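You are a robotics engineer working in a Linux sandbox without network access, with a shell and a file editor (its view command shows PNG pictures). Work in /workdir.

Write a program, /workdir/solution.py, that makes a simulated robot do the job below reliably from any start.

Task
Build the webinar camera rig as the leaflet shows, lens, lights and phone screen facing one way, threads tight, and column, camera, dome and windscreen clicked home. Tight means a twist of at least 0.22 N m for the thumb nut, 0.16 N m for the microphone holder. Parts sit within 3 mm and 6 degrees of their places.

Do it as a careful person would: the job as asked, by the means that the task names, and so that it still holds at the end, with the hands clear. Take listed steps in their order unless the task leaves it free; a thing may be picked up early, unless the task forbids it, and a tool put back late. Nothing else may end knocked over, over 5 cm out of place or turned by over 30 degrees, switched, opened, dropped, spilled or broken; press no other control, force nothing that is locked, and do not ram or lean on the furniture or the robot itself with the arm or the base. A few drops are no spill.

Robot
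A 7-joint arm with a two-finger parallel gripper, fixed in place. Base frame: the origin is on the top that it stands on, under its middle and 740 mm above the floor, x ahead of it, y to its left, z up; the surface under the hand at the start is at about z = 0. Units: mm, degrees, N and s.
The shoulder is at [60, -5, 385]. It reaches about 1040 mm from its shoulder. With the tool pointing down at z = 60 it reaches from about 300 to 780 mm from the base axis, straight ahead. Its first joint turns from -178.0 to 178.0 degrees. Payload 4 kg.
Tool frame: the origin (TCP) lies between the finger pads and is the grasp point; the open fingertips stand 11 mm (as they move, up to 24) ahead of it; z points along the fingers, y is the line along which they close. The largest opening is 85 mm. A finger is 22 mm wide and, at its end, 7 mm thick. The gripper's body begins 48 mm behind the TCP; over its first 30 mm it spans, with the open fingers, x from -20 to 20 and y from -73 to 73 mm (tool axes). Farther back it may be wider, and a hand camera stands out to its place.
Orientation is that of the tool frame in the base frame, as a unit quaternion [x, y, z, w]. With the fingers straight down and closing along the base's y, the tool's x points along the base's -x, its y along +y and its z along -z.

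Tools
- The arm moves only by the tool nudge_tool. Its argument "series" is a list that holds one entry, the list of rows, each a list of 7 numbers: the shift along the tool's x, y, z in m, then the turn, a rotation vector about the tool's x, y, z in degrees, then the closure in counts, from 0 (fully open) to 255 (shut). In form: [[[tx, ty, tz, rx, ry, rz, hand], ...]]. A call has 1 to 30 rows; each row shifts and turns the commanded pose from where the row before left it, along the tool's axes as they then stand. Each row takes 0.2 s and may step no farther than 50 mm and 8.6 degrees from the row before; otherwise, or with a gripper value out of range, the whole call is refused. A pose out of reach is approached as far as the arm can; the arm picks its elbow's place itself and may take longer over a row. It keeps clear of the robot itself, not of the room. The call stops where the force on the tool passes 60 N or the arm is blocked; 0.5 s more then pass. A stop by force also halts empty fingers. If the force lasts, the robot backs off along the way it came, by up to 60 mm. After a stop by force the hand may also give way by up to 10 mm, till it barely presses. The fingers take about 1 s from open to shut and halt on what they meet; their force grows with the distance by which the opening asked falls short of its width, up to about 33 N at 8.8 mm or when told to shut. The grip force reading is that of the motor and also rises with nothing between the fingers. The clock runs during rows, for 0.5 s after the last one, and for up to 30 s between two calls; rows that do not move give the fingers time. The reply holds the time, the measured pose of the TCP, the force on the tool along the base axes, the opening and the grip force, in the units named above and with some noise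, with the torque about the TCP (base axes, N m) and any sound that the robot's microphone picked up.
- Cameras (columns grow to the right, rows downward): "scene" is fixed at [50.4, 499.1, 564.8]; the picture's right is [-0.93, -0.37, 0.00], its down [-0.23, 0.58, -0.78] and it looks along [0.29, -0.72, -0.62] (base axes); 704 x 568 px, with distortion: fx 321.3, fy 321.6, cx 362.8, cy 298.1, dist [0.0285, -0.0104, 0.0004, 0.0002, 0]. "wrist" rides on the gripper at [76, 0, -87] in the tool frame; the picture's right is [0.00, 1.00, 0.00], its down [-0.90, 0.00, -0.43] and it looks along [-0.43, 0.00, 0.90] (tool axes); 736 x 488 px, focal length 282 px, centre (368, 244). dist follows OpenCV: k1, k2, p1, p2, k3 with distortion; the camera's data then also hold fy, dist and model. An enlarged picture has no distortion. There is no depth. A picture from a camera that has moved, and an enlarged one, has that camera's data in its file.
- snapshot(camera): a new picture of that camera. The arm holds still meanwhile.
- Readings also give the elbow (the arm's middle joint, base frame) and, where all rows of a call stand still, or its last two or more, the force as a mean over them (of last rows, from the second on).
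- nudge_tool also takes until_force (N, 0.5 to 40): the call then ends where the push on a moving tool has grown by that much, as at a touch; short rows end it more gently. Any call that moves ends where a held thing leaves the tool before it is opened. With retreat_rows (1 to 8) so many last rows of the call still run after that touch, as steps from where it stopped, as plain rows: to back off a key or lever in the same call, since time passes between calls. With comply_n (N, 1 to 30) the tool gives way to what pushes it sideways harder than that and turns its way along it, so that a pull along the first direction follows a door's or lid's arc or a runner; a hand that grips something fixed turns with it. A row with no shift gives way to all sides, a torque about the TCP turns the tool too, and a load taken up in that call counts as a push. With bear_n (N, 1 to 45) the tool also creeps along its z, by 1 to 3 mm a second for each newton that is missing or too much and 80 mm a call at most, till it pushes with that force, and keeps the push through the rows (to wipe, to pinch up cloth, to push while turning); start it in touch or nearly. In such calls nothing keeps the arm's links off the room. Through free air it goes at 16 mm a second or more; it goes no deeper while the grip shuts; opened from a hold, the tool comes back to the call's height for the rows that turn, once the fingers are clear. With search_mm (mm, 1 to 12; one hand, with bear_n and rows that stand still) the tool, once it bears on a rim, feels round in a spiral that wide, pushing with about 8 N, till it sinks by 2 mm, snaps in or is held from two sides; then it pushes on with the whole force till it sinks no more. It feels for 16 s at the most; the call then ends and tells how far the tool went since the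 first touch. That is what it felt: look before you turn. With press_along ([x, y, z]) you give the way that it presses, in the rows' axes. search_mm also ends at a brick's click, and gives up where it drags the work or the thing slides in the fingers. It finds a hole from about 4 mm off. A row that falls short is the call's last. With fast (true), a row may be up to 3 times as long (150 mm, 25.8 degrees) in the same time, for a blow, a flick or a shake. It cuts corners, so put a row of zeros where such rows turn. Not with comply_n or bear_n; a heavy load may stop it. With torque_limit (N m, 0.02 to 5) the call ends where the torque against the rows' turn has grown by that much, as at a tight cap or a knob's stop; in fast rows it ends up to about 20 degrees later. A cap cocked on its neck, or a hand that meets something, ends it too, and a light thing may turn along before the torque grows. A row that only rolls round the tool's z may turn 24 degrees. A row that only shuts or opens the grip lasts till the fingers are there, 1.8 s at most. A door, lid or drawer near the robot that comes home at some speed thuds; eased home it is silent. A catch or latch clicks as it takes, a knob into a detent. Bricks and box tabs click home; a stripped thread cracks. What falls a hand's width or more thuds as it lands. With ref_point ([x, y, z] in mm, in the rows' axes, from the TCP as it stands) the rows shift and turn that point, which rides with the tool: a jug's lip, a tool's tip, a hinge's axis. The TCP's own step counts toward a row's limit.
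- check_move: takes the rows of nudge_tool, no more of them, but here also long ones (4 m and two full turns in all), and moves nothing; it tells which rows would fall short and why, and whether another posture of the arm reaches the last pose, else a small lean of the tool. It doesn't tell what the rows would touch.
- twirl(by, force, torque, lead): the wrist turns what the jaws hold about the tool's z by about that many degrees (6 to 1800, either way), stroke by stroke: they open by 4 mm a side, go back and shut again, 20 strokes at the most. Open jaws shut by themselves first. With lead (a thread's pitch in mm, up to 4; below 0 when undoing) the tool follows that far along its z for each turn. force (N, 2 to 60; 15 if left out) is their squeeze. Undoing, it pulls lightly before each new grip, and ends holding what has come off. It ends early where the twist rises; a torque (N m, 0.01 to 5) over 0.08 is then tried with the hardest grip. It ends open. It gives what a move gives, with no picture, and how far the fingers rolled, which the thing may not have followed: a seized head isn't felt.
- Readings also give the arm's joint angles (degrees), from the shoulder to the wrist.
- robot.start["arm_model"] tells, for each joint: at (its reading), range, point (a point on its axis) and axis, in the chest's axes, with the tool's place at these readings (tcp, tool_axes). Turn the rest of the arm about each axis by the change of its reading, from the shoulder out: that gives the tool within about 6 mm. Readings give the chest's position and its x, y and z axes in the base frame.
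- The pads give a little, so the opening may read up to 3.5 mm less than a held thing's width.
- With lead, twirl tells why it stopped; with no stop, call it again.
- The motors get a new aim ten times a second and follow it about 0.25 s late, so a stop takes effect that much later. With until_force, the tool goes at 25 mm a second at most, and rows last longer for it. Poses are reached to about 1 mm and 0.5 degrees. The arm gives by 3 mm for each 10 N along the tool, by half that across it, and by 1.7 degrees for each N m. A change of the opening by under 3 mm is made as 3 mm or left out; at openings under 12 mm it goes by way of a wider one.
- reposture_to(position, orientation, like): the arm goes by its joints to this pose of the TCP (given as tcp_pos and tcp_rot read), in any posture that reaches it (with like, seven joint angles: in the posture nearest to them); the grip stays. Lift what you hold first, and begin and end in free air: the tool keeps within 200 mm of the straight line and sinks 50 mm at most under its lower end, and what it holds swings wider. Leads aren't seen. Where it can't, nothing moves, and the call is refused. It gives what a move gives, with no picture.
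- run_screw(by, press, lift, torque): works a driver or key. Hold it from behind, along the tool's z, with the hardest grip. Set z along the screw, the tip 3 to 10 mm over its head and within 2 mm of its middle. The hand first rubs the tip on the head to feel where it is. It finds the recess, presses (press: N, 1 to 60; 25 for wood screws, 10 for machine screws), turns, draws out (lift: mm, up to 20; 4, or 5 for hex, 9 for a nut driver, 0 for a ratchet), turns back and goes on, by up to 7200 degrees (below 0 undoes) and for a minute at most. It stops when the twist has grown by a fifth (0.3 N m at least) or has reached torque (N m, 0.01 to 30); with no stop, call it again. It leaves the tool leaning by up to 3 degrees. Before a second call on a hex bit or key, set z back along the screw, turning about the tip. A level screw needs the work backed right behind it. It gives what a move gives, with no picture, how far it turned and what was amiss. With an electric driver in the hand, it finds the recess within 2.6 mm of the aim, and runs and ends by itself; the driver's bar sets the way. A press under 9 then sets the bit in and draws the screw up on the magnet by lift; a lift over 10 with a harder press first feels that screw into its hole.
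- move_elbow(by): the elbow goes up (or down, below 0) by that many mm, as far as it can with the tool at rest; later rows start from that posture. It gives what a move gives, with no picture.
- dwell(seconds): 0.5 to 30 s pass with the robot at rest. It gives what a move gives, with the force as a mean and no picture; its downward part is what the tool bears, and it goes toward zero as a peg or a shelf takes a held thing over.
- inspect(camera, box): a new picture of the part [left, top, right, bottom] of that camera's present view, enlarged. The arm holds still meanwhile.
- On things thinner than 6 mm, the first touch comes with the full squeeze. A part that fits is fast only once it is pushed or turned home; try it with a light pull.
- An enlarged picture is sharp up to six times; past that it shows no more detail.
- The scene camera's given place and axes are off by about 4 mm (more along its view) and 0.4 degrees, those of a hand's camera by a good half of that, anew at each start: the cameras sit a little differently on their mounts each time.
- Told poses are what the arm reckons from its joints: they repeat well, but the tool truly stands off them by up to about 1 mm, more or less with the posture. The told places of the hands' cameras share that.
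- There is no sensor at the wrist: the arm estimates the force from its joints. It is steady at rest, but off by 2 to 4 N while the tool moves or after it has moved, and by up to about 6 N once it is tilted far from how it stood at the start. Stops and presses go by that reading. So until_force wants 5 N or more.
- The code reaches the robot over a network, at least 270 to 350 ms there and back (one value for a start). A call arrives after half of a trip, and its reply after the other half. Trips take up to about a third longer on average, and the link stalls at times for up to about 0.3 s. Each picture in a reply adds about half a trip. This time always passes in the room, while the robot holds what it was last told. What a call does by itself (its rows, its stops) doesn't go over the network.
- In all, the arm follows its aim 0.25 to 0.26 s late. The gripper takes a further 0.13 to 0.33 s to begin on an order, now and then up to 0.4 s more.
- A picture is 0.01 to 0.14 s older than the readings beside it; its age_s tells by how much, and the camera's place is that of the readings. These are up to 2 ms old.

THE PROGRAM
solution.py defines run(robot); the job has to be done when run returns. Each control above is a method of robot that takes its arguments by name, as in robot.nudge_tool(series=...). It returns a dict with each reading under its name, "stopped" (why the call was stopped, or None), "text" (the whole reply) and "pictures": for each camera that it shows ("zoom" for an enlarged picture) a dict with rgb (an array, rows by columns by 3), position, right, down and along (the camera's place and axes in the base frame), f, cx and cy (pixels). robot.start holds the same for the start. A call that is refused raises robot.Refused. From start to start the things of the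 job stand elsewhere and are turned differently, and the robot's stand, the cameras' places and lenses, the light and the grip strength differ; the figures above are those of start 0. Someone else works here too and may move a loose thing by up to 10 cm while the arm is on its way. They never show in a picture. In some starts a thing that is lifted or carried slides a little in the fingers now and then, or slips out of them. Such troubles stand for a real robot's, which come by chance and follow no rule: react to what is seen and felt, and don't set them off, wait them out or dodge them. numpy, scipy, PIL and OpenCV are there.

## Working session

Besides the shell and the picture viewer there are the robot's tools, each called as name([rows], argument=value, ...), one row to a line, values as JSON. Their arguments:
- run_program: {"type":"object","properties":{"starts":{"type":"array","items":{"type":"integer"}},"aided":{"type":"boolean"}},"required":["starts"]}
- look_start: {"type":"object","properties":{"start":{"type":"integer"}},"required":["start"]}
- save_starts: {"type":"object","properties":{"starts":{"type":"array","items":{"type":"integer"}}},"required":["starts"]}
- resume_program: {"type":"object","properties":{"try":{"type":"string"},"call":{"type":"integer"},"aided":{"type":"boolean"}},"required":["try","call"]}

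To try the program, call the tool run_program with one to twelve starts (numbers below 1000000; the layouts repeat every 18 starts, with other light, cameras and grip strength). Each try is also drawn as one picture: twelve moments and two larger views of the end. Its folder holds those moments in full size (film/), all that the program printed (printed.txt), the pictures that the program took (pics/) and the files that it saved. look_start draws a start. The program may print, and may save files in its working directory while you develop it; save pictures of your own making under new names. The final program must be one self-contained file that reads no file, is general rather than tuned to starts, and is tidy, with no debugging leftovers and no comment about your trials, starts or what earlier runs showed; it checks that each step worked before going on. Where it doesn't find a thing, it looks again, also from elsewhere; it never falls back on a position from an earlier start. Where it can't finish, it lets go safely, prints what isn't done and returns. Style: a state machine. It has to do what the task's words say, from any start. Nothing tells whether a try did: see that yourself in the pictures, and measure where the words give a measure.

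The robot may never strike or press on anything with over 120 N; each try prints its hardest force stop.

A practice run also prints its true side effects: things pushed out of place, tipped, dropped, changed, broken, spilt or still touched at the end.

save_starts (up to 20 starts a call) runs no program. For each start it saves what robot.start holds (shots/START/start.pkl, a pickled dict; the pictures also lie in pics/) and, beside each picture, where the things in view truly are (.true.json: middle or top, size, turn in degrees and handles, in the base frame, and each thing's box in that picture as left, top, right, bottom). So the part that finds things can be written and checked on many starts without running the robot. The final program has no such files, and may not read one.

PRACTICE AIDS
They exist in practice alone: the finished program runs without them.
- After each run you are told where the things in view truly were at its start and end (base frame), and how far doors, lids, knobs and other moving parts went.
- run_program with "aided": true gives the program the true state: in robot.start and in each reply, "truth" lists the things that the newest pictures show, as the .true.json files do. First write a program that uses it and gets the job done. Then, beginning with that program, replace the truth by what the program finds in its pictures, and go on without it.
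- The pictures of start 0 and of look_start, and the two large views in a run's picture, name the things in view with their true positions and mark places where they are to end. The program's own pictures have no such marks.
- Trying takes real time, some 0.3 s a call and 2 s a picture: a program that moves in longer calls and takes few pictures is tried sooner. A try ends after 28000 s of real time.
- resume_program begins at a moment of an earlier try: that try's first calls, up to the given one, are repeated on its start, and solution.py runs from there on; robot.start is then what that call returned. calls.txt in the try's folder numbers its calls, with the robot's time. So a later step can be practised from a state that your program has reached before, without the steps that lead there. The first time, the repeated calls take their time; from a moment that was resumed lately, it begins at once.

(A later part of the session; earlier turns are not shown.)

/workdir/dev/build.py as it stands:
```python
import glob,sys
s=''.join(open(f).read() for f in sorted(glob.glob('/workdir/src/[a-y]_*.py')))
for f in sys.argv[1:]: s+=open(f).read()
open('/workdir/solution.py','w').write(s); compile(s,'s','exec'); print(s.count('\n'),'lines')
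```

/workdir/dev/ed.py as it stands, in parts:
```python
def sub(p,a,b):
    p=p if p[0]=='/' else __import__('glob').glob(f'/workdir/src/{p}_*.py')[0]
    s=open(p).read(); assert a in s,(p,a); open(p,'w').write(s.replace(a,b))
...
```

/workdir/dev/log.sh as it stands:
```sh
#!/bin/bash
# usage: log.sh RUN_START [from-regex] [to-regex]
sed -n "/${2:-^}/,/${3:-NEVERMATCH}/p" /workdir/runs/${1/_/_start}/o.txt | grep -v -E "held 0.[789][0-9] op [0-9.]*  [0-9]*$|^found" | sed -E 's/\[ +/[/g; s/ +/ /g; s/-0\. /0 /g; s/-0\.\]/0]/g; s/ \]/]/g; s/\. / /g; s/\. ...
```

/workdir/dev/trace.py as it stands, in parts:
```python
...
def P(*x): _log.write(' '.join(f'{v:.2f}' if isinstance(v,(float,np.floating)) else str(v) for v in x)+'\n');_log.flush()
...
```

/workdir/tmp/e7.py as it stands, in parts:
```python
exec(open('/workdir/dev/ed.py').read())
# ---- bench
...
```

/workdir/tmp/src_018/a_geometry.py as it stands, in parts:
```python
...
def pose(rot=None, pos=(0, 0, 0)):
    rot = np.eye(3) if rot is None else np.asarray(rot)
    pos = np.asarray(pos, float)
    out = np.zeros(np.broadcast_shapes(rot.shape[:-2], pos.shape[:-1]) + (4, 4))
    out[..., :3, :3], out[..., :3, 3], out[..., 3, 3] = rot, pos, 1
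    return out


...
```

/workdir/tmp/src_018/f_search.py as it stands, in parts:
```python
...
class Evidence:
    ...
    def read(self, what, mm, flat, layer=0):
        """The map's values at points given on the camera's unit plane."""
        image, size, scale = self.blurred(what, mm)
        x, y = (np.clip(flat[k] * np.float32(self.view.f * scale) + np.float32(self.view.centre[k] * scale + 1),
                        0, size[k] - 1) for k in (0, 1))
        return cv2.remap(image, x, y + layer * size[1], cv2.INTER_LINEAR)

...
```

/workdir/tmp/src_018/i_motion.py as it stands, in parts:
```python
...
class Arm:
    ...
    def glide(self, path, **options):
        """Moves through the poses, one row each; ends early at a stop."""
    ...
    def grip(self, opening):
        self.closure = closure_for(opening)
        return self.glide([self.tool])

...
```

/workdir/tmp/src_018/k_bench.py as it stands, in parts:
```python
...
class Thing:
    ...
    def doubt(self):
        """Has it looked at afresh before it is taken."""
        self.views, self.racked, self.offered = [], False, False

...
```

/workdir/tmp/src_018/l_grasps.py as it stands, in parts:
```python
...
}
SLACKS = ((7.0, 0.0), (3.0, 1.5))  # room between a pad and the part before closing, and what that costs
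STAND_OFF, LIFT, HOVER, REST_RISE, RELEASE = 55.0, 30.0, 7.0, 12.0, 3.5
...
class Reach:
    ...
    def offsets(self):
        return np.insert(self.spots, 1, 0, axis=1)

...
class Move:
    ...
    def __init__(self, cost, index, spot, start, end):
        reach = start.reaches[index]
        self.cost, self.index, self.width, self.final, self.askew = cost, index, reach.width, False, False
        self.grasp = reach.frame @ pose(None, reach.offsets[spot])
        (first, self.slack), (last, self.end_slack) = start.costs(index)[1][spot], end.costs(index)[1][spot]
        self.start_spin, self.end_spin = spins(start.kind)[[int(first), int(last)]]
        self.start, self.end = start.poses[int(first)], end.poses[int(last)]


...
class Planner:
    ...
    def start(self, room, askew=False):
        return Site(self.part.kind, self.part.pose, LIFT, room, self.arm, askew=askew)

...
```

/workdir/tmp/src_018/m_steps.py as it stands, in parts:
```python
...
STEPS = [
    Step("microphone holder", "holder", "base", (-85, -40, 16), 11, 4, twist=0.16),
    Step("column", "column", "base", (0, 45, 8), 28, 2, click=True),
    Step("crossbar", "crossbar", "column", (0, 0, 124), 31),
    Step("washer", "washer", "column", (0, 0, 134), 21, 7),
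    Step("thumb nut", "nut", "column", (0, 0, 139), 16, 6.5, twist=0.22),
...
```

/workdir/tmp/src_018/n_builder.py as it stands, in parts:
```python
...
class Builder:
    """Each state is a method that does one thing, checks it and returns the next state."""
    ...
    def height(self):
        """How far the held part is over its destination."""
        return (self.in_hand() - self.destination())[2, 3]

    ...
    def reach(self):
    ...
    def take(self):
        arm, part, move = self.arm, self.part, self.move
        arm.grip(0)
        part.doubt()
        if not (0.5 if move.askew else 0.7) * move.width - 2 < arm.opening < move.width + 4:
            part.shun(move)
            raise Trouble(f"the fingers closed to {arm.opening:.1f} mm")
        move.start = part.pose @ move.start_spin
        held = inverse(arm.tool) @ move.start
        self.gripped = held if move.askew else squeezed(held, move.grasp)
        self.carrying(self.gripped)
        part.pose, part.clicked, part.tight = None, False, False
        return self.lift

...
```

```bash
cd /workdir; W=190 dev/log.sh 018_42 "== windscreen" | head -40; echo ------; W=190 dev/log.sh 018_47 "== windscreen" | head -50; cat runs/018_start42/printed.txt | head -40; ls runs/018_start42 | grep -v -E "^v[0-9]"
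```

```text
== windscreen call 551 base [0 0 0][0 0 0] t 1352.30 cpu 330 real 2971
 examine windscreen 0.69 [-368 90 28] tilt 0 [0.5 0.6 -0.2][-0.1 -0.2 -25.2] [123 124]
 plan final 1.55 tilt 15>15 w 36.0 slack 7.0 at [3.9 0 28.5] cpu 334
 confirm True 0.74 [-1.1 -0.5 -0.3][0 0.9 0.2] 125
!! windscreen: the fingers closed to 17.7 mm
 examine windscreen 0.80 [-366 92 28] tilt 0 [-0.4 -0.8 0][-0.1 -0.5 -18.9] [126 127]
 plan final 1.54 tilt 15>15 w 36.0 slack 7.0 at [-3.9 0 28.5] cpu 339
 confirm True 0.76 [-0.1 0.1 0][0.1 0.2 1.1] 128
!! windscreen: the fingers closed to 17.7 mm
 examine windscreen 0.80 [-366 92 28] tilt 0 [0.3 -0.4 -0.1][0 -0.2 2.8] [129 130]
 plan final 1.72 tilt 15>15 w 36.0 slack 7.0 at [3.9 0 28.5] cpu 344
 confirm True 0.79 [0.1 -0.1 -0.3][-0.3 0.2 0.5] 131
!! windscreen: the fingers closed to 17.7 mm
 examine windscreen 0.70 [-368 91 28] tilt 1 [1.8 0.7 0.6][0.4 -0.9 13.7] [132 133]
 plan final 1.72 tilt 15>15 w 36.0 slack 7.0 at [-3.9 0 28.5] cpu 348
 confirm True 0.74 [-0.5 0 0.6][0 0.4 1.3] 134
!! windscreen: the fingers closed to 17.7 mm
 examine windscreen 0.70 [-369 91 29] tilt 0 [0.9 0.5 -0.3][-0.2 -0.2 -2.5] [135 136]
 plan final 2.00 tilt 30>30 w 36.0 slack 7.0 at [5.6 0 28.9] cpu 353
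 confirm True 0.70 [-1 -0.8 -0.4][0 0.4 -0.6] 137
!! windscreen: the fingers closed to 18.0 mm
 examine windscreen 0.73 [-368 91 29] tilt 0 [-0.2 0.3 0.6][-0.1 0 7.5] [138 139]
 plan final 2.00 tilt 30>30 w 36.0 slack 7.0 at [-5.7 0 28.9] cpu 358
 confirm True 0.70 [-0.6 -0.9 -0.1][0 0.1 1] 140
!! windscreen: the fingers closed to 18.0 mm
 examine windscreen 0.69 [-368 93 29] tilt 0 [1.3 -0.4 -0.1][0 -0.2 -8.4] [141 142]
 plan final 2.09 tilt 30>30 w 36.0 slack 7.0 at [5.6 0 28.9] cpu 363
 confirm True 0.66 [-2.1 -0.5 0.3][0.3 2.2 0] 143
!! windscreen: the fingers closed to 18.9 mm
 examine windscreen 0.72 [-368 94 29] tilt 0 [2.2 -1 -0.2][0 -2.6 2.8] [144 145]
 plan final 2.09 tilt 30>30 w 36.0 slack 7.0 at [-5.7 0 28.9] cpu 367
 confirm True 0.74 [-0.1 1.9 -0.7][3 -0.7 0.2] 146
!! windscreen: the fingers closed to 17.7 mm
 examine windscreen 0.70 [-370 93 28] tilt 0 [2.1 -0.9 0.3][-3.2 1 -0.4] [147 148]
 plan final 6.55 tilt 15>15 w 36.0 slack 7.0 at [3.9 0 28.5] cpu 372
 confirm True 0.76 [-0.6 -0.3 -0.4][-0.2 0.7 -0.2] 149
!! windscreen: the fingers closed to 17.2 mm
 examine windscreen 0.76 [-369 93 29] tilt 0 [-0.4 0.7 1][0.2 -0.2 -18.7] [150 151]
 plan final 6.54 tilt 15>15 w 36.0 slack 7.0 at [-1.1 0 26.9] cpu 377
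 confirm True 0.76 [0 0.1 -0.3][0 0.3 -1.5] 152
------
== windscreen call 562 base [0 0 0][0 0 0] t 1289.30 cpu 166 real 2505
 examine windscreen 0.81 [-446 -90 18] tilt 88 [-0.1 0 0.2][1.6 0.1 -0.2] [123 124]
 plan rest 4.76 tilt 47>47 w 36.0 slack 7.0 at [15.4 0 2.4] [86.3 -117.7 26.5] cpu 188
 confirm True 0.79 [0 0.2 0.3][-0.2 0.1 -0.2] 125
!! windscreen: the fingers closed to 16.0 mm
 examine windscreen 0.73 [-449 -90 18] tilt 89 [3.4 0.9 0.4][-2.8 0.4 -0.7] [126 127]
 plan rest 3.41 tilt 33>30 w 36.0 slack 7.0 at [17.3 0 13.2] [86.3 -117.7 26.5] cpu 207
 confirm True 0.68 [-0.2 -0.1 0.2][-0.3 0.1 0] 128
!! windscreen: the fingers closed to 17.2 mm
 examine windscreen 0.66 [-449 -80 17] tilt 87 [-0.6 -9.1 -1.5][6.9 -2.3 -1.6] [129 130]
 plan rest 4.80 tilt 48>47 w 36.0 slack 7.0 at [-15.4 0 2.4] [86.3 -117.7 26.5] cpu 223
 confirm True 0.77 [-0.1 -0.1 0.3][0.6 1.2 0.4] 131
!! windscreen: the fingers closed to 16.0 mm
 examine windscreen 0.71 [-448 -73 18] tilt 90 [-0.3 -7.3 1.1][-13.7 2.8 -0.1] [132 133]
 plan rest 3.45 tilt 30>30 w 36.0 slack 7.0 at [-14.6 0 8.6] [86.3 -117.7 26.5] cpu 245
 confirm True 0.74 [-0.2 -0.1 0.2][-0.8 0.4 -0.1] 134
!! windscreen: the fingers closed to 17.2 mm
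 examine windscreen 0.67 [-447 -70 18] tilt 86 [-0.6 -2.4 -1.7][9.2 -5 -0.5] [135 136]
 plan rest 4.77 tilt 36>33 w 36.0 slack 7.0 at [18.6 0 15.5] [86.3 -117.7 26.5] cpu 276
 confirm True 0.76 [-0.2 -0.6 0.3][0 0.5 1.2] 137
!! windscreen: the fingers closed to 16.8 mm
 examine windscreen 0.69 [-446 -60 18] tilt 87 [-0.9 -9.1 0.2][3.2 0.4 -2.2] [138 139]
 plan rest 3.92 tilt 33>33 w 36.0 slack 7.0 at [-16.6 0 1.4] [86.3 -117.7 26.5] cpu 301
 confirm True 0.80 [-0.2 -0.1 0][0.3 0.6 0.3] 140
!! windscreen: the fingers closed to 16.4 mm
 examine windscreen 0.78 [-449 -62 17] tilt 88 [2.6 1.9 -0.5][-2.6 0.1 -0.4] [141 142]
 plan rest 5.45 tilt 23>15 w 36.0 slack 7.0 at [19 0 6.3] [86.3 -117.7 26.5] cpu 329
 confirm True 0.66 [-0.1 0.3 0.6][-0.7 1 -0.4] 143
!! windscreen: the fingers closed to 16.4 mm
 examine windscreen 0.66 [-449 -52 18] tilt 86 [0.7 -8.4 -0.5][-1.2 -2.5 -4.9] [144 145]
 plan rest 3.76 tilt 23>15 w 36.0 slack 7.0 at [-17.9 0 11.8] [86.3 -117.7 26.5] cpu 359
 confirm True 0.72 [-0.4 -0.1 0.6][-0.4 2.4 0.6] 146
!! windscreen: the hand met something on its way in
 examine windscreen 0.64 [-449 -53 16] tilt 86 [0.7 0.4 -2][1.1 -2.1 -0.7] [147 148]
 plan rest 5.72 tilt 23>15 w 36.0 slack 7.0 at [-19.2 0 16.5] [86.3 -117.7 26.5] cpu 390
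 confirm True 0.75 [-0.1 -0.4 0.7][-0.1 0.4 0.5] 149
!! windscreen: the fingers closed to 17.2 mm
 examine windscreen 0.81 [-445 -36 18] tilt 90 [-4.2 -15.8 1.9][-5.1 4.1 -0.6] [150 151]
 plan rest 5.27 tilt 46>47 w 36.0 slack 7.0 at [17.3 0 12] [86.3 -117.7 26.5] cpu 406
 confirm True 0.81 [-0.1 -0.2 0.4][-0.2 0 0.2] 152
!! windscreen: the fingers closed to 16.4 mm
 examine windscreen 0.79 [-443 -29 18] tilt 87 [-1.7 -7.2 -1.3][3.9 -4.2 -1.3] [153 154]
 plan rest 2.70 tilt 22>15 w 36.0 slack 7.0 at [17.9 0 11.8] [86.3 -117.7 26.5] cpu 435
 confirm True 0.81 [0 0 0][0.3 0.1 -0.1] 155
!! windscreen: the fingers closed to 16.8 mm
 examine windscreen 0.74 [-441 -17 17] tilt 88 [-1.7 -11.5 -0.4][2.1 0.6 0.7] [156 157]
 plan rest 6.99 tilt 47>47 w 36.0 slack 7.0 at [-17.3 0 15.8] [86.3 -117.7 26.5] cpu 455
 confirm True 0.81 [-0.3 0.1 0.4][-0.4 0.4 -0.1] 158
!! windscreen: the fingers closed to 16.8 mm
 examine windscreen 0.76 [-441 -18 17] tilt 88 [0 1.1 -0.2][0.5 -0.4 -0.6] [159 160]
cradle: no clear way with the part
windscreen: the fingers closed to 17.7 mm
windscreen: the fingers closed to 17.7 mm
windscreen: the fingers closed to 17.7 mm
windscreen: the fingers closed to 17.7 mm
windscreen: the fingers closed to 18.0 mm
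windscreen: the fingers closed to 18.0 mm
windscreen: the fingers closed to 18.9 mm
windscreen: the fingers closed to 17.7 mm
windscreen: the fingers closed to 17.2 mm
windscreen: the fingers closed to 17.7 mm
windscreen: the fingers closed to 17.2 mm
windscreen: the fingers closed to 17.2 mm
Not done: windscreen
calls.txt
film
film.png
o.txt
pics
printed.txt
solution.py
state135.pkl
state166.pkl
state188.pkl
state237.pkl
state266.pkl
state29.pkl
state303.pkl
state351.pkl
state377.pkl
state406.pkl
state434.pkl
state487.pkl
state519.pkl
state551.pkl
state80.pkl
survey.pkl
```

```bash
cd /workdir; cat dev/ed.py; cat > /tmp/e1.py <<'EOF'
exec(open('/workdir/dev/ed.py').read())
sub('l','''SLACKS = ((7.0''','''SQUASH = {"windscreen": 9.0}  # foam is squeezed by so many mm; all else gets the whole force
SLACKS = ((7.0''')
sub('l','''        self.grasp = reach.frame @ pose(None, reach.offsets[spot])
''','''        self.grasp = reach.frame @ pose(None, reach.offsets[spot])
        self.shut = reach.width - SQUASH.get(start.kind, reach.width)
''')
sub('n','''        arm.grip(0)
        part.doubt()
''','''        arm.grip(move.shut)
        part.doubt()
''')
EOF
python3 /tmp/e1.py
cat > dev/t_foam.py <<'EOF'

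STEPS[:]=[s for s in STEPS if s.kind in('holder','microphone','windscreen')]
Builder.bystanders=lambda s:[]
_take=Builder.take;_once=[]
def take(s):
    if s.part.kind=='windscreen' and not _once:
        _once.append(1)
        for o in (38,34,30.5,27):
            s.arm.grip(o);P('FOAM',o,s.arm.opening,s.arm.reply['gripper_force'])
            s.arm.glide([s.arm.tool]*3);P('FOAM',o,s.arm.opening,s.arm.reply['gripper_force'])
    return _take(s)
Builder.take=take
_lg=Builder.let_go
def let_go(s):
    P('  letgo op',s.arm.opening,s.arm.reply['gripper_force'],s.arm.sounds,s.height())
    r=_lg(s)
    if s.part.kind=='windscreen':
        for o in (34,30.5,27):
            s.arm.grip(o);P('EMPTY',o,s.arm.opening,s.arm.reply['gripper_force'])
        s.arm.grip(43)
    return r
Builder.let_go=let_go
EOF
python3 dev/build.py dev/trace.py dev/t_foam.py
```

```text
def sub(p,a,b):
    p=p if p[0]=='/' else __import__('glob').glob(f'/workdir/src/{p}_*.py')[0]
    s=open(p).read(); assert a in s,(p,a); open(p,'w').write(s.replace(a,b))
def between(p,a,b,new):
    p=p if p[0]=='/' else __import__('glob').glob(f'/workdir/src/{p}_*.py')[0]
    s=open(p).read(); i=s.index(a); j=s.index(b,i) if b else len(s); open(p,'w').write(s[:i]+new+s[j:])
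2853 lines
```

run_program(starts=[42,45,47,44])

```text
start 42: the program ran to its end; ended at 984 s after 464 calls; force stops 0; side effects: none; picture: runs/019_start42/film.png
truly, at the start (base frame, mm): crossbar middle [390.0, 457.0, 29.0], turned 180.0 degrees; thick washer middle [580.0, 460.0, 19.0], turned 180.0 degrees; video light middle [219.0, 386.0, 29.0], turned -105.0 degrees; diffuser middle [180.0, 465.0, 41.0], turned 180.0 degrees; video light middle [107.0, 394.0, 27.0], turned 96.0 degrees; diffuser middle [70.0, 465.0, 41.0], turned 180.0 degrees; pencil microphone middle [523.0, 139.0, 25.0], turned 125.0 degrees; phone cradle middle [-32.0, 362.0, 23.0], turned 12.0 degrees; pink phone middle [70.0, 260.0, 75.0], turned 180.0 degrees; square column middle [666.0, 500.0, 21.0], turned 102.0 degrees; thumb nut middle [811.0, 439.0, 10.0], turned -55.0 degrees; small camera middle [658.0, 206.0, 36.0], turned 121.0 degrees; signal dome middle [578.0, 324.0, 17.0], turned -119.0 degrees; microphone holder middle [700.0, 333.0, 28.0], turned -32.0 degrees; foam windscreen middle [757.0, 254.0, 29.0], turned 38.0 degrees; rig leaflet middle [455.0, 8.0, 133.0], turned -174.0 degrees
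truly, at the end (base frame, mm): crossbar middle [373.0, 472.0, 29.0], turned -180.0 degrees; thick washer middle [580.0, 460.0, 19.0], turned 180.0 degrees; video light middle [212.0, 391.0, 30.0], turned -89.0 degrees; diffuser middle [180.0, 465.0, 41.0], turned 180.0 degrees; video light middle [109.0, 394.0, 27.0], turned 97.0 degrees; diffuser middle [70.0, 465.0, 41.0], turned 180.0 degrees; pencil microphone middle [480.0, 330.0, 84.0], turned 155.0 degrees; phone cradle middle [-33.0, 362.0, 23.0], turned 12.0 degrees; pink phone middle [70.0, 260.0, 75.0], turned 180.0 degrees; square column middle [666.0, 500.0, 21.0], turned 103.0 degrees; thumb nut middle [811.0, 439.0, 10.0], turned -55.0 degrees; small camera middle [658.0, 206.0, 36.0], turned 121.0 degrees; signal dome middle [578.0, 324.0, 17.0], turned -119.0 degrees; microphone holder middle [480.0, 330.0, 44.0], turned -138.0 degrees; foam windscreen middle [542.0, 213.0, 26.0], turned 177.0 degrees; rig leaflet middle [452.0, -14.0, 133.0], turned -175.0 degrees
windscreen: the part has left the fingers
windscreen: the fingers closed to 23.1 mm
windscreen: the part isn't on its seat
windscreen: the part has left the fingers
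windscreen: the part isn't to be seen
windscreen: the hand met something on its way in
windscreen: no clear way with the part
windscreen: the part isn't on its seat
windscreen: the part isn't to be seen
windscreen: the hand met something on its way in
windscreen: the hand met something on its way in
windscreen: the hand met something on its way in
windscreen: the hand met something on its way in
Not done: windscreen

start 45: the program ran to its end; ended at 915 s after 436 calls; force stops 0; side effects: none; picture: runs/019_start45/film.png
truly, at the start (base frame, mm): crossbar middle [390.0, 507.0, 29.0], turned 180.0 degrees; thick washer middle [580.0, 510.0, 19.0], turned 180.0 degrees; video light middle [-28.0, 421.0, 17.0], turned 40.0 degrees; diffuser middle [180.0, 515.0, 41.0], turned 180.0 degrees; video light middle [133.0, 371.0, 20.0], turned 158.0 degrees; diffuser middle [70.0, 515.0, 41.0], turned 180.0 degrees; pencil microphone middle [487.0, 237.0, 52.0], turned -11.0 degrees; phone cradle middle [180.0, 310.0, 25.0], turned 180.0 degrees; pink phone middle [70.0, 310.0, 75.0], turned 180.0 degrees; square column middle [687.0, 359.0, 23.0], turned -16.0 degrees; thumb nut middle [761.0, 454.0, 17.0], turned -53.0 degrees; small camera middle [587.0, 390.0, 36.0], turned 131.0 degrees; signal dome middle [841.0, 318.0, 9.0], turned 53.0 degrees; microphone holder middle [719.0, 238.0, 28.0], turned 159.0 degrees; foam windscreen middle [742.0, 542.0, 29.0], turned 63.0 degrees; rig leaflet middle [425.0, 57.0, 133.0], turned -178.0 degrees
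truly, at the end (base frame, mm): crossbar middle [390.0, 507.0, 29.0], turned 180.0 degrees; thick washer middle [580.0, 510.0, 19.0], turned 180.0 degrees; video light middle [-29.0, 421.0, 17.0], turned 41.0 degrees; diffuser middle [180.0, 515.0, 41.0], turned 180.0 degrees; video light middle [133.0, 371.0, 20.0], turned 158.0 degrees; diffuser middle [70.0, 515.0, 41.0], turned 180.0 degrees; pencil microphone middle [475.0, 390.0, 84.0], turned -145.0 degrees; phone cradle middle [180.0, 310.0, 25.0], turned 180.0 degrees; pink phone middle [70.0, 310.0, 75.0], turned 180.0 degrees; square column middle [688.0, 359.0, 23.0], turned -16.0 degrees; thumb nut middle [761.0, 454.0, 17.0], turned -53.0 degrees; small camera middle [586.0, 390.0, 36.0], turned 130.0 degrees; signal dome middle [841.0, 318.0, 9.0], turned 53.0 degrees; microphone holder middle [475.0, 390.0, 44.0], turned 50.0 degrees; foam windscreen middle [550.0, 259.0, 26.0], turned 54.0 degrees; rig leaflet middle [425.0, 57.0, 133.0], turned -178.0 degrees
windscreen: the part has left the fingers
windscreen: the part has left the fingers
windscreen: the part has left the fingers
windscreen: no clear way with the part
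windscreen: the part has left the fingers
windscreen: the part has left the fingers
windscreen: the part has left the fingers
windscreen: the part has left the fingers
Not done: windscreen

start 47: the program ran to its end; ended at 1076 s after 509 calls; force stops 0; side effects: none; picture: runs/019_start47/film.png
truly, at the start (base frame, mm): crossbar middle [340.0, 507.0, 29.0], turned 180.0 degrees; thick washer middle [530.0, 510.0, 19.0], turned 180.0 degrees; video light middle [-81.0, 461.0, 18.0], turned 10.0 degrees; diffuser middle [130.0, 515.0, 41.0], turned 180.0 degrees; video light middle [-12.0, 392.0, 20.0], turned -2.0 degrees; diffuser middle [20.0, 515.0, 41.0], turned 180.0 degrees; pencil microphone middle [587.0, 271.0, 52.0], turned -61.0 degrees; phone cradle middle [140.0, 331.0, 25.0], turned -15.0 degrees; pink phone middle [20.0, 310.0, 75.0], turned 180.0 degrees; square column middle [645.0, 450.0, 23.0], turned 148.0 degrees; thumb nut middle [571.0, 570.0, 10.0], turned -55.0 degrees; small camera middle [655.0, 369.0, 36.0], turned -151.0 degrees; signal dome middle [694.0, 207.0, 9.0], turned -170.0 degrees; microphone holder middle [702.0, 281.0, 28.0], turned 94.0 degrees; foam windscreen middle [786.0, 484.0, 18.0], turned -92.0 degrees; rig leaflet middle [354.0, 68.0, 133.0], turned -169.0 degrees
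truly, at the end (base frame, mm): crossbar middle [340.0, 507.0, 29.0], turned 180.0 degrees; thick washer middle [530.0, 510.0, 19.0], turned 180.0 degrees; video light middle [-81.0, 461.0, 18.0], turned 10.0 degrees; diffuser middle [130.0, 515.0, 41.0], turned 180.0 degrees; video light middle [-12.0, 392.0, 20.0], turned -2.0 degrees; diffuser middle [20.0, 515.0, 41.0], turned 180.0 degrees; pencil microphone middle [425.0, 391.0, 84.0], turned -40.0 degrees; phone cradle middle [140.0, 331.0, 25.0], turned -15.0 degrees; pink phone middle [20.0, 310.0, 75.0], turned 180.0 degrees; square column middle [644.0, 450.0, 23.0], turned 148.0 degrees; thumb nut middle [571.0, 570.0, 10.0], turned -55.0 degrees; small camera middle [603.0, 394.0, 31.0], turned -148.0 degrees; signal dome middle [694.0, 207.0, 9.0], turned -170.0 degrees; microphone holder middle [425.0, 390.0, 44.0], turned 110.0 degrees; foam windscreen middle [428.0, 395.0, 142.0], turned -8.0 degrees; rig leaflet middle [354.0, 68.0, 133.0], turned -169.0 degrees
windscreen: the part has left the fingers
windscreen: the part has left the fingers
windscreen: the part has left the fingers
windscreen: no place to put the part down
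windscreen: the part has left the fingers
windscreen: the part has left the fingers
windscreen: the part sits 3.2 mm aside, -72.7 mm high and 8.0 degrees askew
windscreen: the part is stuck
windscreen: the part isn't to be seen
windscreen: the part has left the fingers
windscreen: the part has left the fingers
windscreen: the part isn't to be seen
windscreen: the part has left the fingers
Not done: windscreen

start 44: the program ran to its end; ended at 1043 s after 560 calls; force stops 0; side effects: none; picture: runs/019_start44/film.png
truly, at the start (base frame, mm): crossbar middle [507.0, 310.0, 29.0], turned 90.0 degrees; thick washer middle [510.0, 120.0, 19.0], turned 90.0 degrees; video light middle [573.0, 519.0, 18.0], turned 72.0 degrees; diffuser middle [515.0, 520.0, 41.0], turned 90.0 degrees; video light middle [360.0, 619.0, 20.0], turned 103.0 degrees; diffuser middle [515.0, 630.0, 41.0], turned 90.0 degrees; pencil microphone middle [237.0, 248.0, 52.0], turned 151.0 degrees; phone cradle middle [420.0, 730.0, 23.0], turned 29.0 degrees; pink phone middle [310.0, 630.0, 75.0], turned 90.0 degrees; square column middle [479.0, -5.0, 24.0], turned -29.0 degrees; thumb nut middle [339.0, 21.0, 17.0], turned -23.0 degrees; small camera middle [224.0, 25.0, 28.0], turned 108.0 degrees; signal dome middle [405.0, -54.0, 17.0], turned -132.0 degrees; microphone holder middle [349.0, 97.0, 28.0], turned 136.0 degrees; foam windscreen middle [572.0, -71.0, 25.0], turned -84.0 degrees; rig parts board middle [395.0, 310.0, 15.0], turned 90.0 degrees
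truly, at the end (base frame, mm): crossbar middle [507.0, 310.0, 29.0], turned 90.0 degrees; thick washer middle [515.0, 116.0, 19.0], turned 81.0 degrees; video light middle [574.0, 519.0, 17.0], turned 72.0 degrees; diffuser middle [515.0, 520.0, 41.0], turned 90.0 degrees; video light middle [360.0, 619.0, 20.0], turned 103.0 degrees; diffuser middle [515.0, 630.0, 41.0], turned 90.0 degrees; pencil microphone middle [390.0, 224.0, 84.0], turned -120.0 degrees; phone cradle middle [420.0, 731.0, 23.0], turned 29.0 degrees; pink phone middle [310.0, 630.0, 75.0], turned 90.0 degrees; square column middle [480.0, -5.0, 24.0], turned -29.0 degrees; thumb nut middle [339.0, 21.0, 17.0], turned -23.0 degrees; small camera middle [224.0, 25.0, 28.0], turned 108.0 degrees; signal dome middle [406.0, -54.0, 17.0], turned -132.0 degrees; microphone holder middle [390.0, 225.0, 44.0], turned -91.0 degrees; foam windscreen middle [393.0, 315.0, 42.0], turned 179.0 degrees; rig parts board middle [395.0, 310.0, 15.0], turned 90.0 degrees
windscreen: the part has left the fingers
windscreen: the part isn't on its seat
windscreen: the part isn't to be seen
windscreen: the part has left the fingers
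windscreen: no place to put the part down
windscreen: the part has left the fingers
windscreen: the part has left the fingers
windscreen: no clear way with the part
windscreen: the part isn't to be seen
windscreen: the part has left the fingers
windscreen: the part isn't on its seat
windscreen: the part isn't to be seen
windscreen: the part has left the fingers
Not done: windscreen
```

```bash
cd /workdir; W=210 dev/log.sh 019_42 "== windscreen" | head -60; echo ------; W=210 dev/log.sh 019_45 "== windscreen" | head -40
```

```text
== windscreen call 104 base [0 0 0][0 0 0] t 289.60 cpu 62 real 594
 examine windscreen 0.65 [-367 91 27] tilt 1 [-2.1 0.2 -1.1][0.6 1.7 -21.6] [18 19]
 plan final 1.55 tilt 14>15 w 36.0 slack 7.0 at [-1.7 0 29.1] cpu 67
 confirm True 0.74 [-0.1 0.2 0.4][-0.1 0.4 0.7] 20
FOAM 38 38.40 0.10
FOAM 38 38.40 0.00
 #117 [] t=316 z=36.7 F=[1.3 -0.6 -0.4] row 1: the held thing left the tool 
FOAM 34 34.30 0.00
FOAM 34 35.20 1.00
FOAM 30.50 28.70 17.40
 #120 [] t=320 z=36.6 F=[1.1 -0.6 0.3] row 1: the held thing left the tool 
FOAM 30.50 31.60 1.00
FOAM 27 26.40 14.40
 #122 [] t=322 z=36.8 F=[1.1 -0.7 0.6] row 3: the held thing left the tool 
FOAM 27 28.40 7.30
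 held SLID 0.42 op 26.90 [0.5 0.1 0.4][-0.6 -14.8 0.1] 21
 held 0.42 op 26.90 22
 aligned: seat moved [0.5 0 0.1] off [-0.4 0.2 29][0 0.3 0.1]
 #132 [7] t=337 h=21.7 F=[2.0 -0.9 -1.0] row 6: TOUCH 
 #133 [9] t=339 h=15.6 F=[1.4 -0.2 1.0] row 5: the held thing left the tool 
!! windscreen: the part has left the fingers
 held SLID 0.40 op 26.90 [-11.2 -0.2 12.5][1.2 -4.9 0.1] 23
 held SLID 0.23 op 27.50 [-1 0.1 -5][0.1 -2.4 0] 24
 letgo op 27.50 1.40 set() -2.52
EMPTY 34 34.30 0.00
EMPTY 30.50 30.40 0.00
EMPTY 27 27.20 0.00
 examine windscreen 0.72 [-166 145 26] tilt 87 [-5.1 5.1 19.2][120.1 -29.1 128.5] [25 26]
 plan final 3.79 tilt 28>60 w 36.0 slack 7.0 at [-14.4 0 13.1] cpu 74
 confirm True 0.82 [0.2 0.1 0.1][0.4 1.3 -0.1] 27
!! windscreen: the fingers closed to 23.1 mm
 examine windscreen 0.67 [-167 146 25] tilt 89 [0.7 -1.2 0.2][2.8 -1 -0.2] [28 29]
 plan final 3.77 tilt 29>60 w 36.0 slack 7.0 at [13.7 0 25] cpu 79
 confirm True 0.82 [0.2 0.7 0.4][-0.3 -0.5 0.1] 30
 held SLID 0.55 op 28.40 [-7.7 0.1 15][0.2 11.3 0.3] 31
 held 0.55 op 28.40 32
 held 0.51 op 28.40 33
 aligned: seat moved [0.3 0.4 0] off [-0.6 -0.2 29.5][0.1 0 -0.5]
 #183 [7] t=430 h=7.7 F=[0.5 0.6 -0.4] row 11: TOUCH 
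 held SLID 0.31 op 28.10 [2.3 0.3 12.2][0 -29.1 -0.2] 34
 NOT IN [0.2 0.9 31.6][-24.4 -15.7 0.3] 
 held SLID 0.41 op 27.50 [8.6 1 -0.3][-0.3 10.7 -1.4] 35
 aligned: seat moved [-0.1 0.2 0] off [-2.9 9.5 36.6][-14.6 -11.2 0.6]
 held SLID 0.46 op 27.50 [-24.1 -1.4 7.1][0.3 -16.1 1.5] 36
 aligned: seat moved [0 0.4 0] off [2.1 -8.8 15.2][-14.6 -6.8 0]
 held SLID 0.47 op 27.50 [4.4 0 -4.7][0 2.4 -0.1] 37
 held SLID 0.48 op 27.50 38
 held SLID 0.47 op 27.50 39
 aligned: seat moved [0.1 -0.2 0] off [0 1 29.3][0.3 -0.2 0.1]
 inserted [-0.3 0.1 -2.6][-0.1 0.2 0.1] 
 letgo op 27.50 1.80 set() -77.25
EMPTY 34 33.70 0.10
EMPTY 30.50 30.40 0.10
EMPTY 27 27.50 0.10
 seat False 0.32 [0.7 1.6 -77.3][1 1 0.1] [40 41 42]
!! windscreen: the part isn't on its seat
 examine windscreen 0.77 [-62 -12 46] tilt 1 [-23.4 16.8 0.6][1.4 -0.7 121.7] [43 44]
 plan final 2.08 tilt 15>14 w 36.0 slack 7.0 at [-6.7 0 30.2] cpu 91
 confirm True 0.54 [0.2 -0.2 -1.1][0.7 -0.4 0] 45
 held SLID 0.37 op 27.20 [-18.3 -0.3 13.3][2.3 -20.9 0.6] 46
------
== windscreen call 100 base [0 0 0][0 0 0] t 284.50 cpu 62 real 573
 examine windscreen 0.85 [-352 -147 29] tilt 0 [0.3 -0.4 0.1][-0.5 0.1 -22.4] [17 18]
 plan final 2.58 tilt 30>30 w 36.0 slack 7.0 at [-8.2 0 33.4] cpu 66
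 confirm True 0.43 [1.3 -3.2 0.2][-4.9 -2.3 0.4] 19
FOAM 38 38.50 0.10
FOAM 38 38.50 0.00
 #113 [] t=312 z=42.0 F=[1.3 0.5 0.1] row 1: the held thing left the tool 
FOAM 34 34.00 0.10
FOAM 34 34.00 0.00
FOAM 30.50 30.70 2.20
FOAM 30.50 30.30 1.50
FOAM 27 27.80 3.60
FOAM 27 27.80 2.60
 held SLID 0.38 op 27.80 [-4 0 10][0.5 3.6 0.3] 20
 held 0.39 op 27.80 21
 held 0.35 op 27.80 22
 aligned: seat moved [0 0 0] off [-0.4 0.3 28.8][-0.2 0.2 0]
 #131 [7] t=342 h=9.5 F=[1.2 0.6 2.0] row 9: the held thing left the tool 
!! windscreen: the part has left the fingers
 held 0.37 op 27.80 23
 held SLID 0.31 op 27.80 [-5.8 -0.1 -3.8][-0.1 -19 -0.2] 24
 held SLID 0.59 op 27.80 [-10.6 -0.7 17.1][-1.2 -15.1 -1.3] 25
 held 0.58 op 27.80 26
 letgo op 27.80 2.80 set() -2.82
EMPTY 34 34.40 0.20
EMPTY 30.50 30.30 0.10
EMPTY 27 27.40 0.10
 examine windscreen 0.74 [-151 145 29] tilt 0 [-1.6 -1.3 3.4][0 0.1 -13.9] [27 28]
 plan final 1.21 tilt 0>0 w 36.0 slack 7.0 at [0 0 25.9] cpu 77
 confirm True 0.84 [0.1 0 0.1][0.1 0 -1.3] 29
 #162 [14] t=409 h=-72.8 F=[1.2 0.0 -0.6] row 5: the held thing left the tool 
!! windscreen: the part has left the fingers
 held SLID 0.48 op 28.50 [-3.1 -0.1 19.7][-0.9 -15 0] 30
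 held SLID 0.67 op 28.10 [-19.7 0 16.6][0.9 -5.5 0.3] 31
 letgo op 28.50 2.40 set() -3.09
EMPTY 34 34.00 0.00
EMPTY 30.50 30.70 0.10
EMPTY 27 26.60 0.10
 examine windscreen 0.87 [-159 124 29] tilt 0 [7.6 20.2 3.6][-0.4 -0.1 -30.4] [32 33]
 plan final 1.21 tilt 0>0 w 36.0 slack 7.0 at [0 0 25.9] cpu 83
```

```bash
cd /workdir; cat tmp/h4.py; R=019 python3 tmp/h4.py 440 4 42:20 42:21 42:22 42:23 45:19 45:20 45:22 45:23 45:25 45:30 42:31 42:34
```

```text
exec(open('/workdir/tmp/h0.py').read())
ims=[];W=int(sys.argv[1]);C=int(sys.argv[2]);R=os.environ.get('R','017')
for a in sys.argv[3:]:
    r,h=a.split(':');v,it=load_v(R+'_'+r,int(h));k,T=it[0];sh=SHAPES[k]
    im=overlay(v,[(sh,T)],crop=1.15,gamma=.55,size=W) if not os.environ.get('RAW') else None
    if im is None:
        uv=v.project(apply(T,sh.edge))[0]; c=(uv.max(0)+uv.min(0))/2; r=max(10,min(400,(uv.max(0)-uv.min(0)).max()/2*1.15));s=W/(2*r);o=c-r
        im=cv2.warpAffine((255*(v.rgb/255.)**.5).astype(np.uint8),np.array([[s,0,-o[0]*s],[0,s,-o[1]*s]]),(W,W),flags=cv2.INTER_CUBIC)
    cv2.putText(im,a,(3,14),0,.5,(255,255,0));ims.append(im)
mosaic(ims,C,'/workdir/tmp/a.jpg')
```

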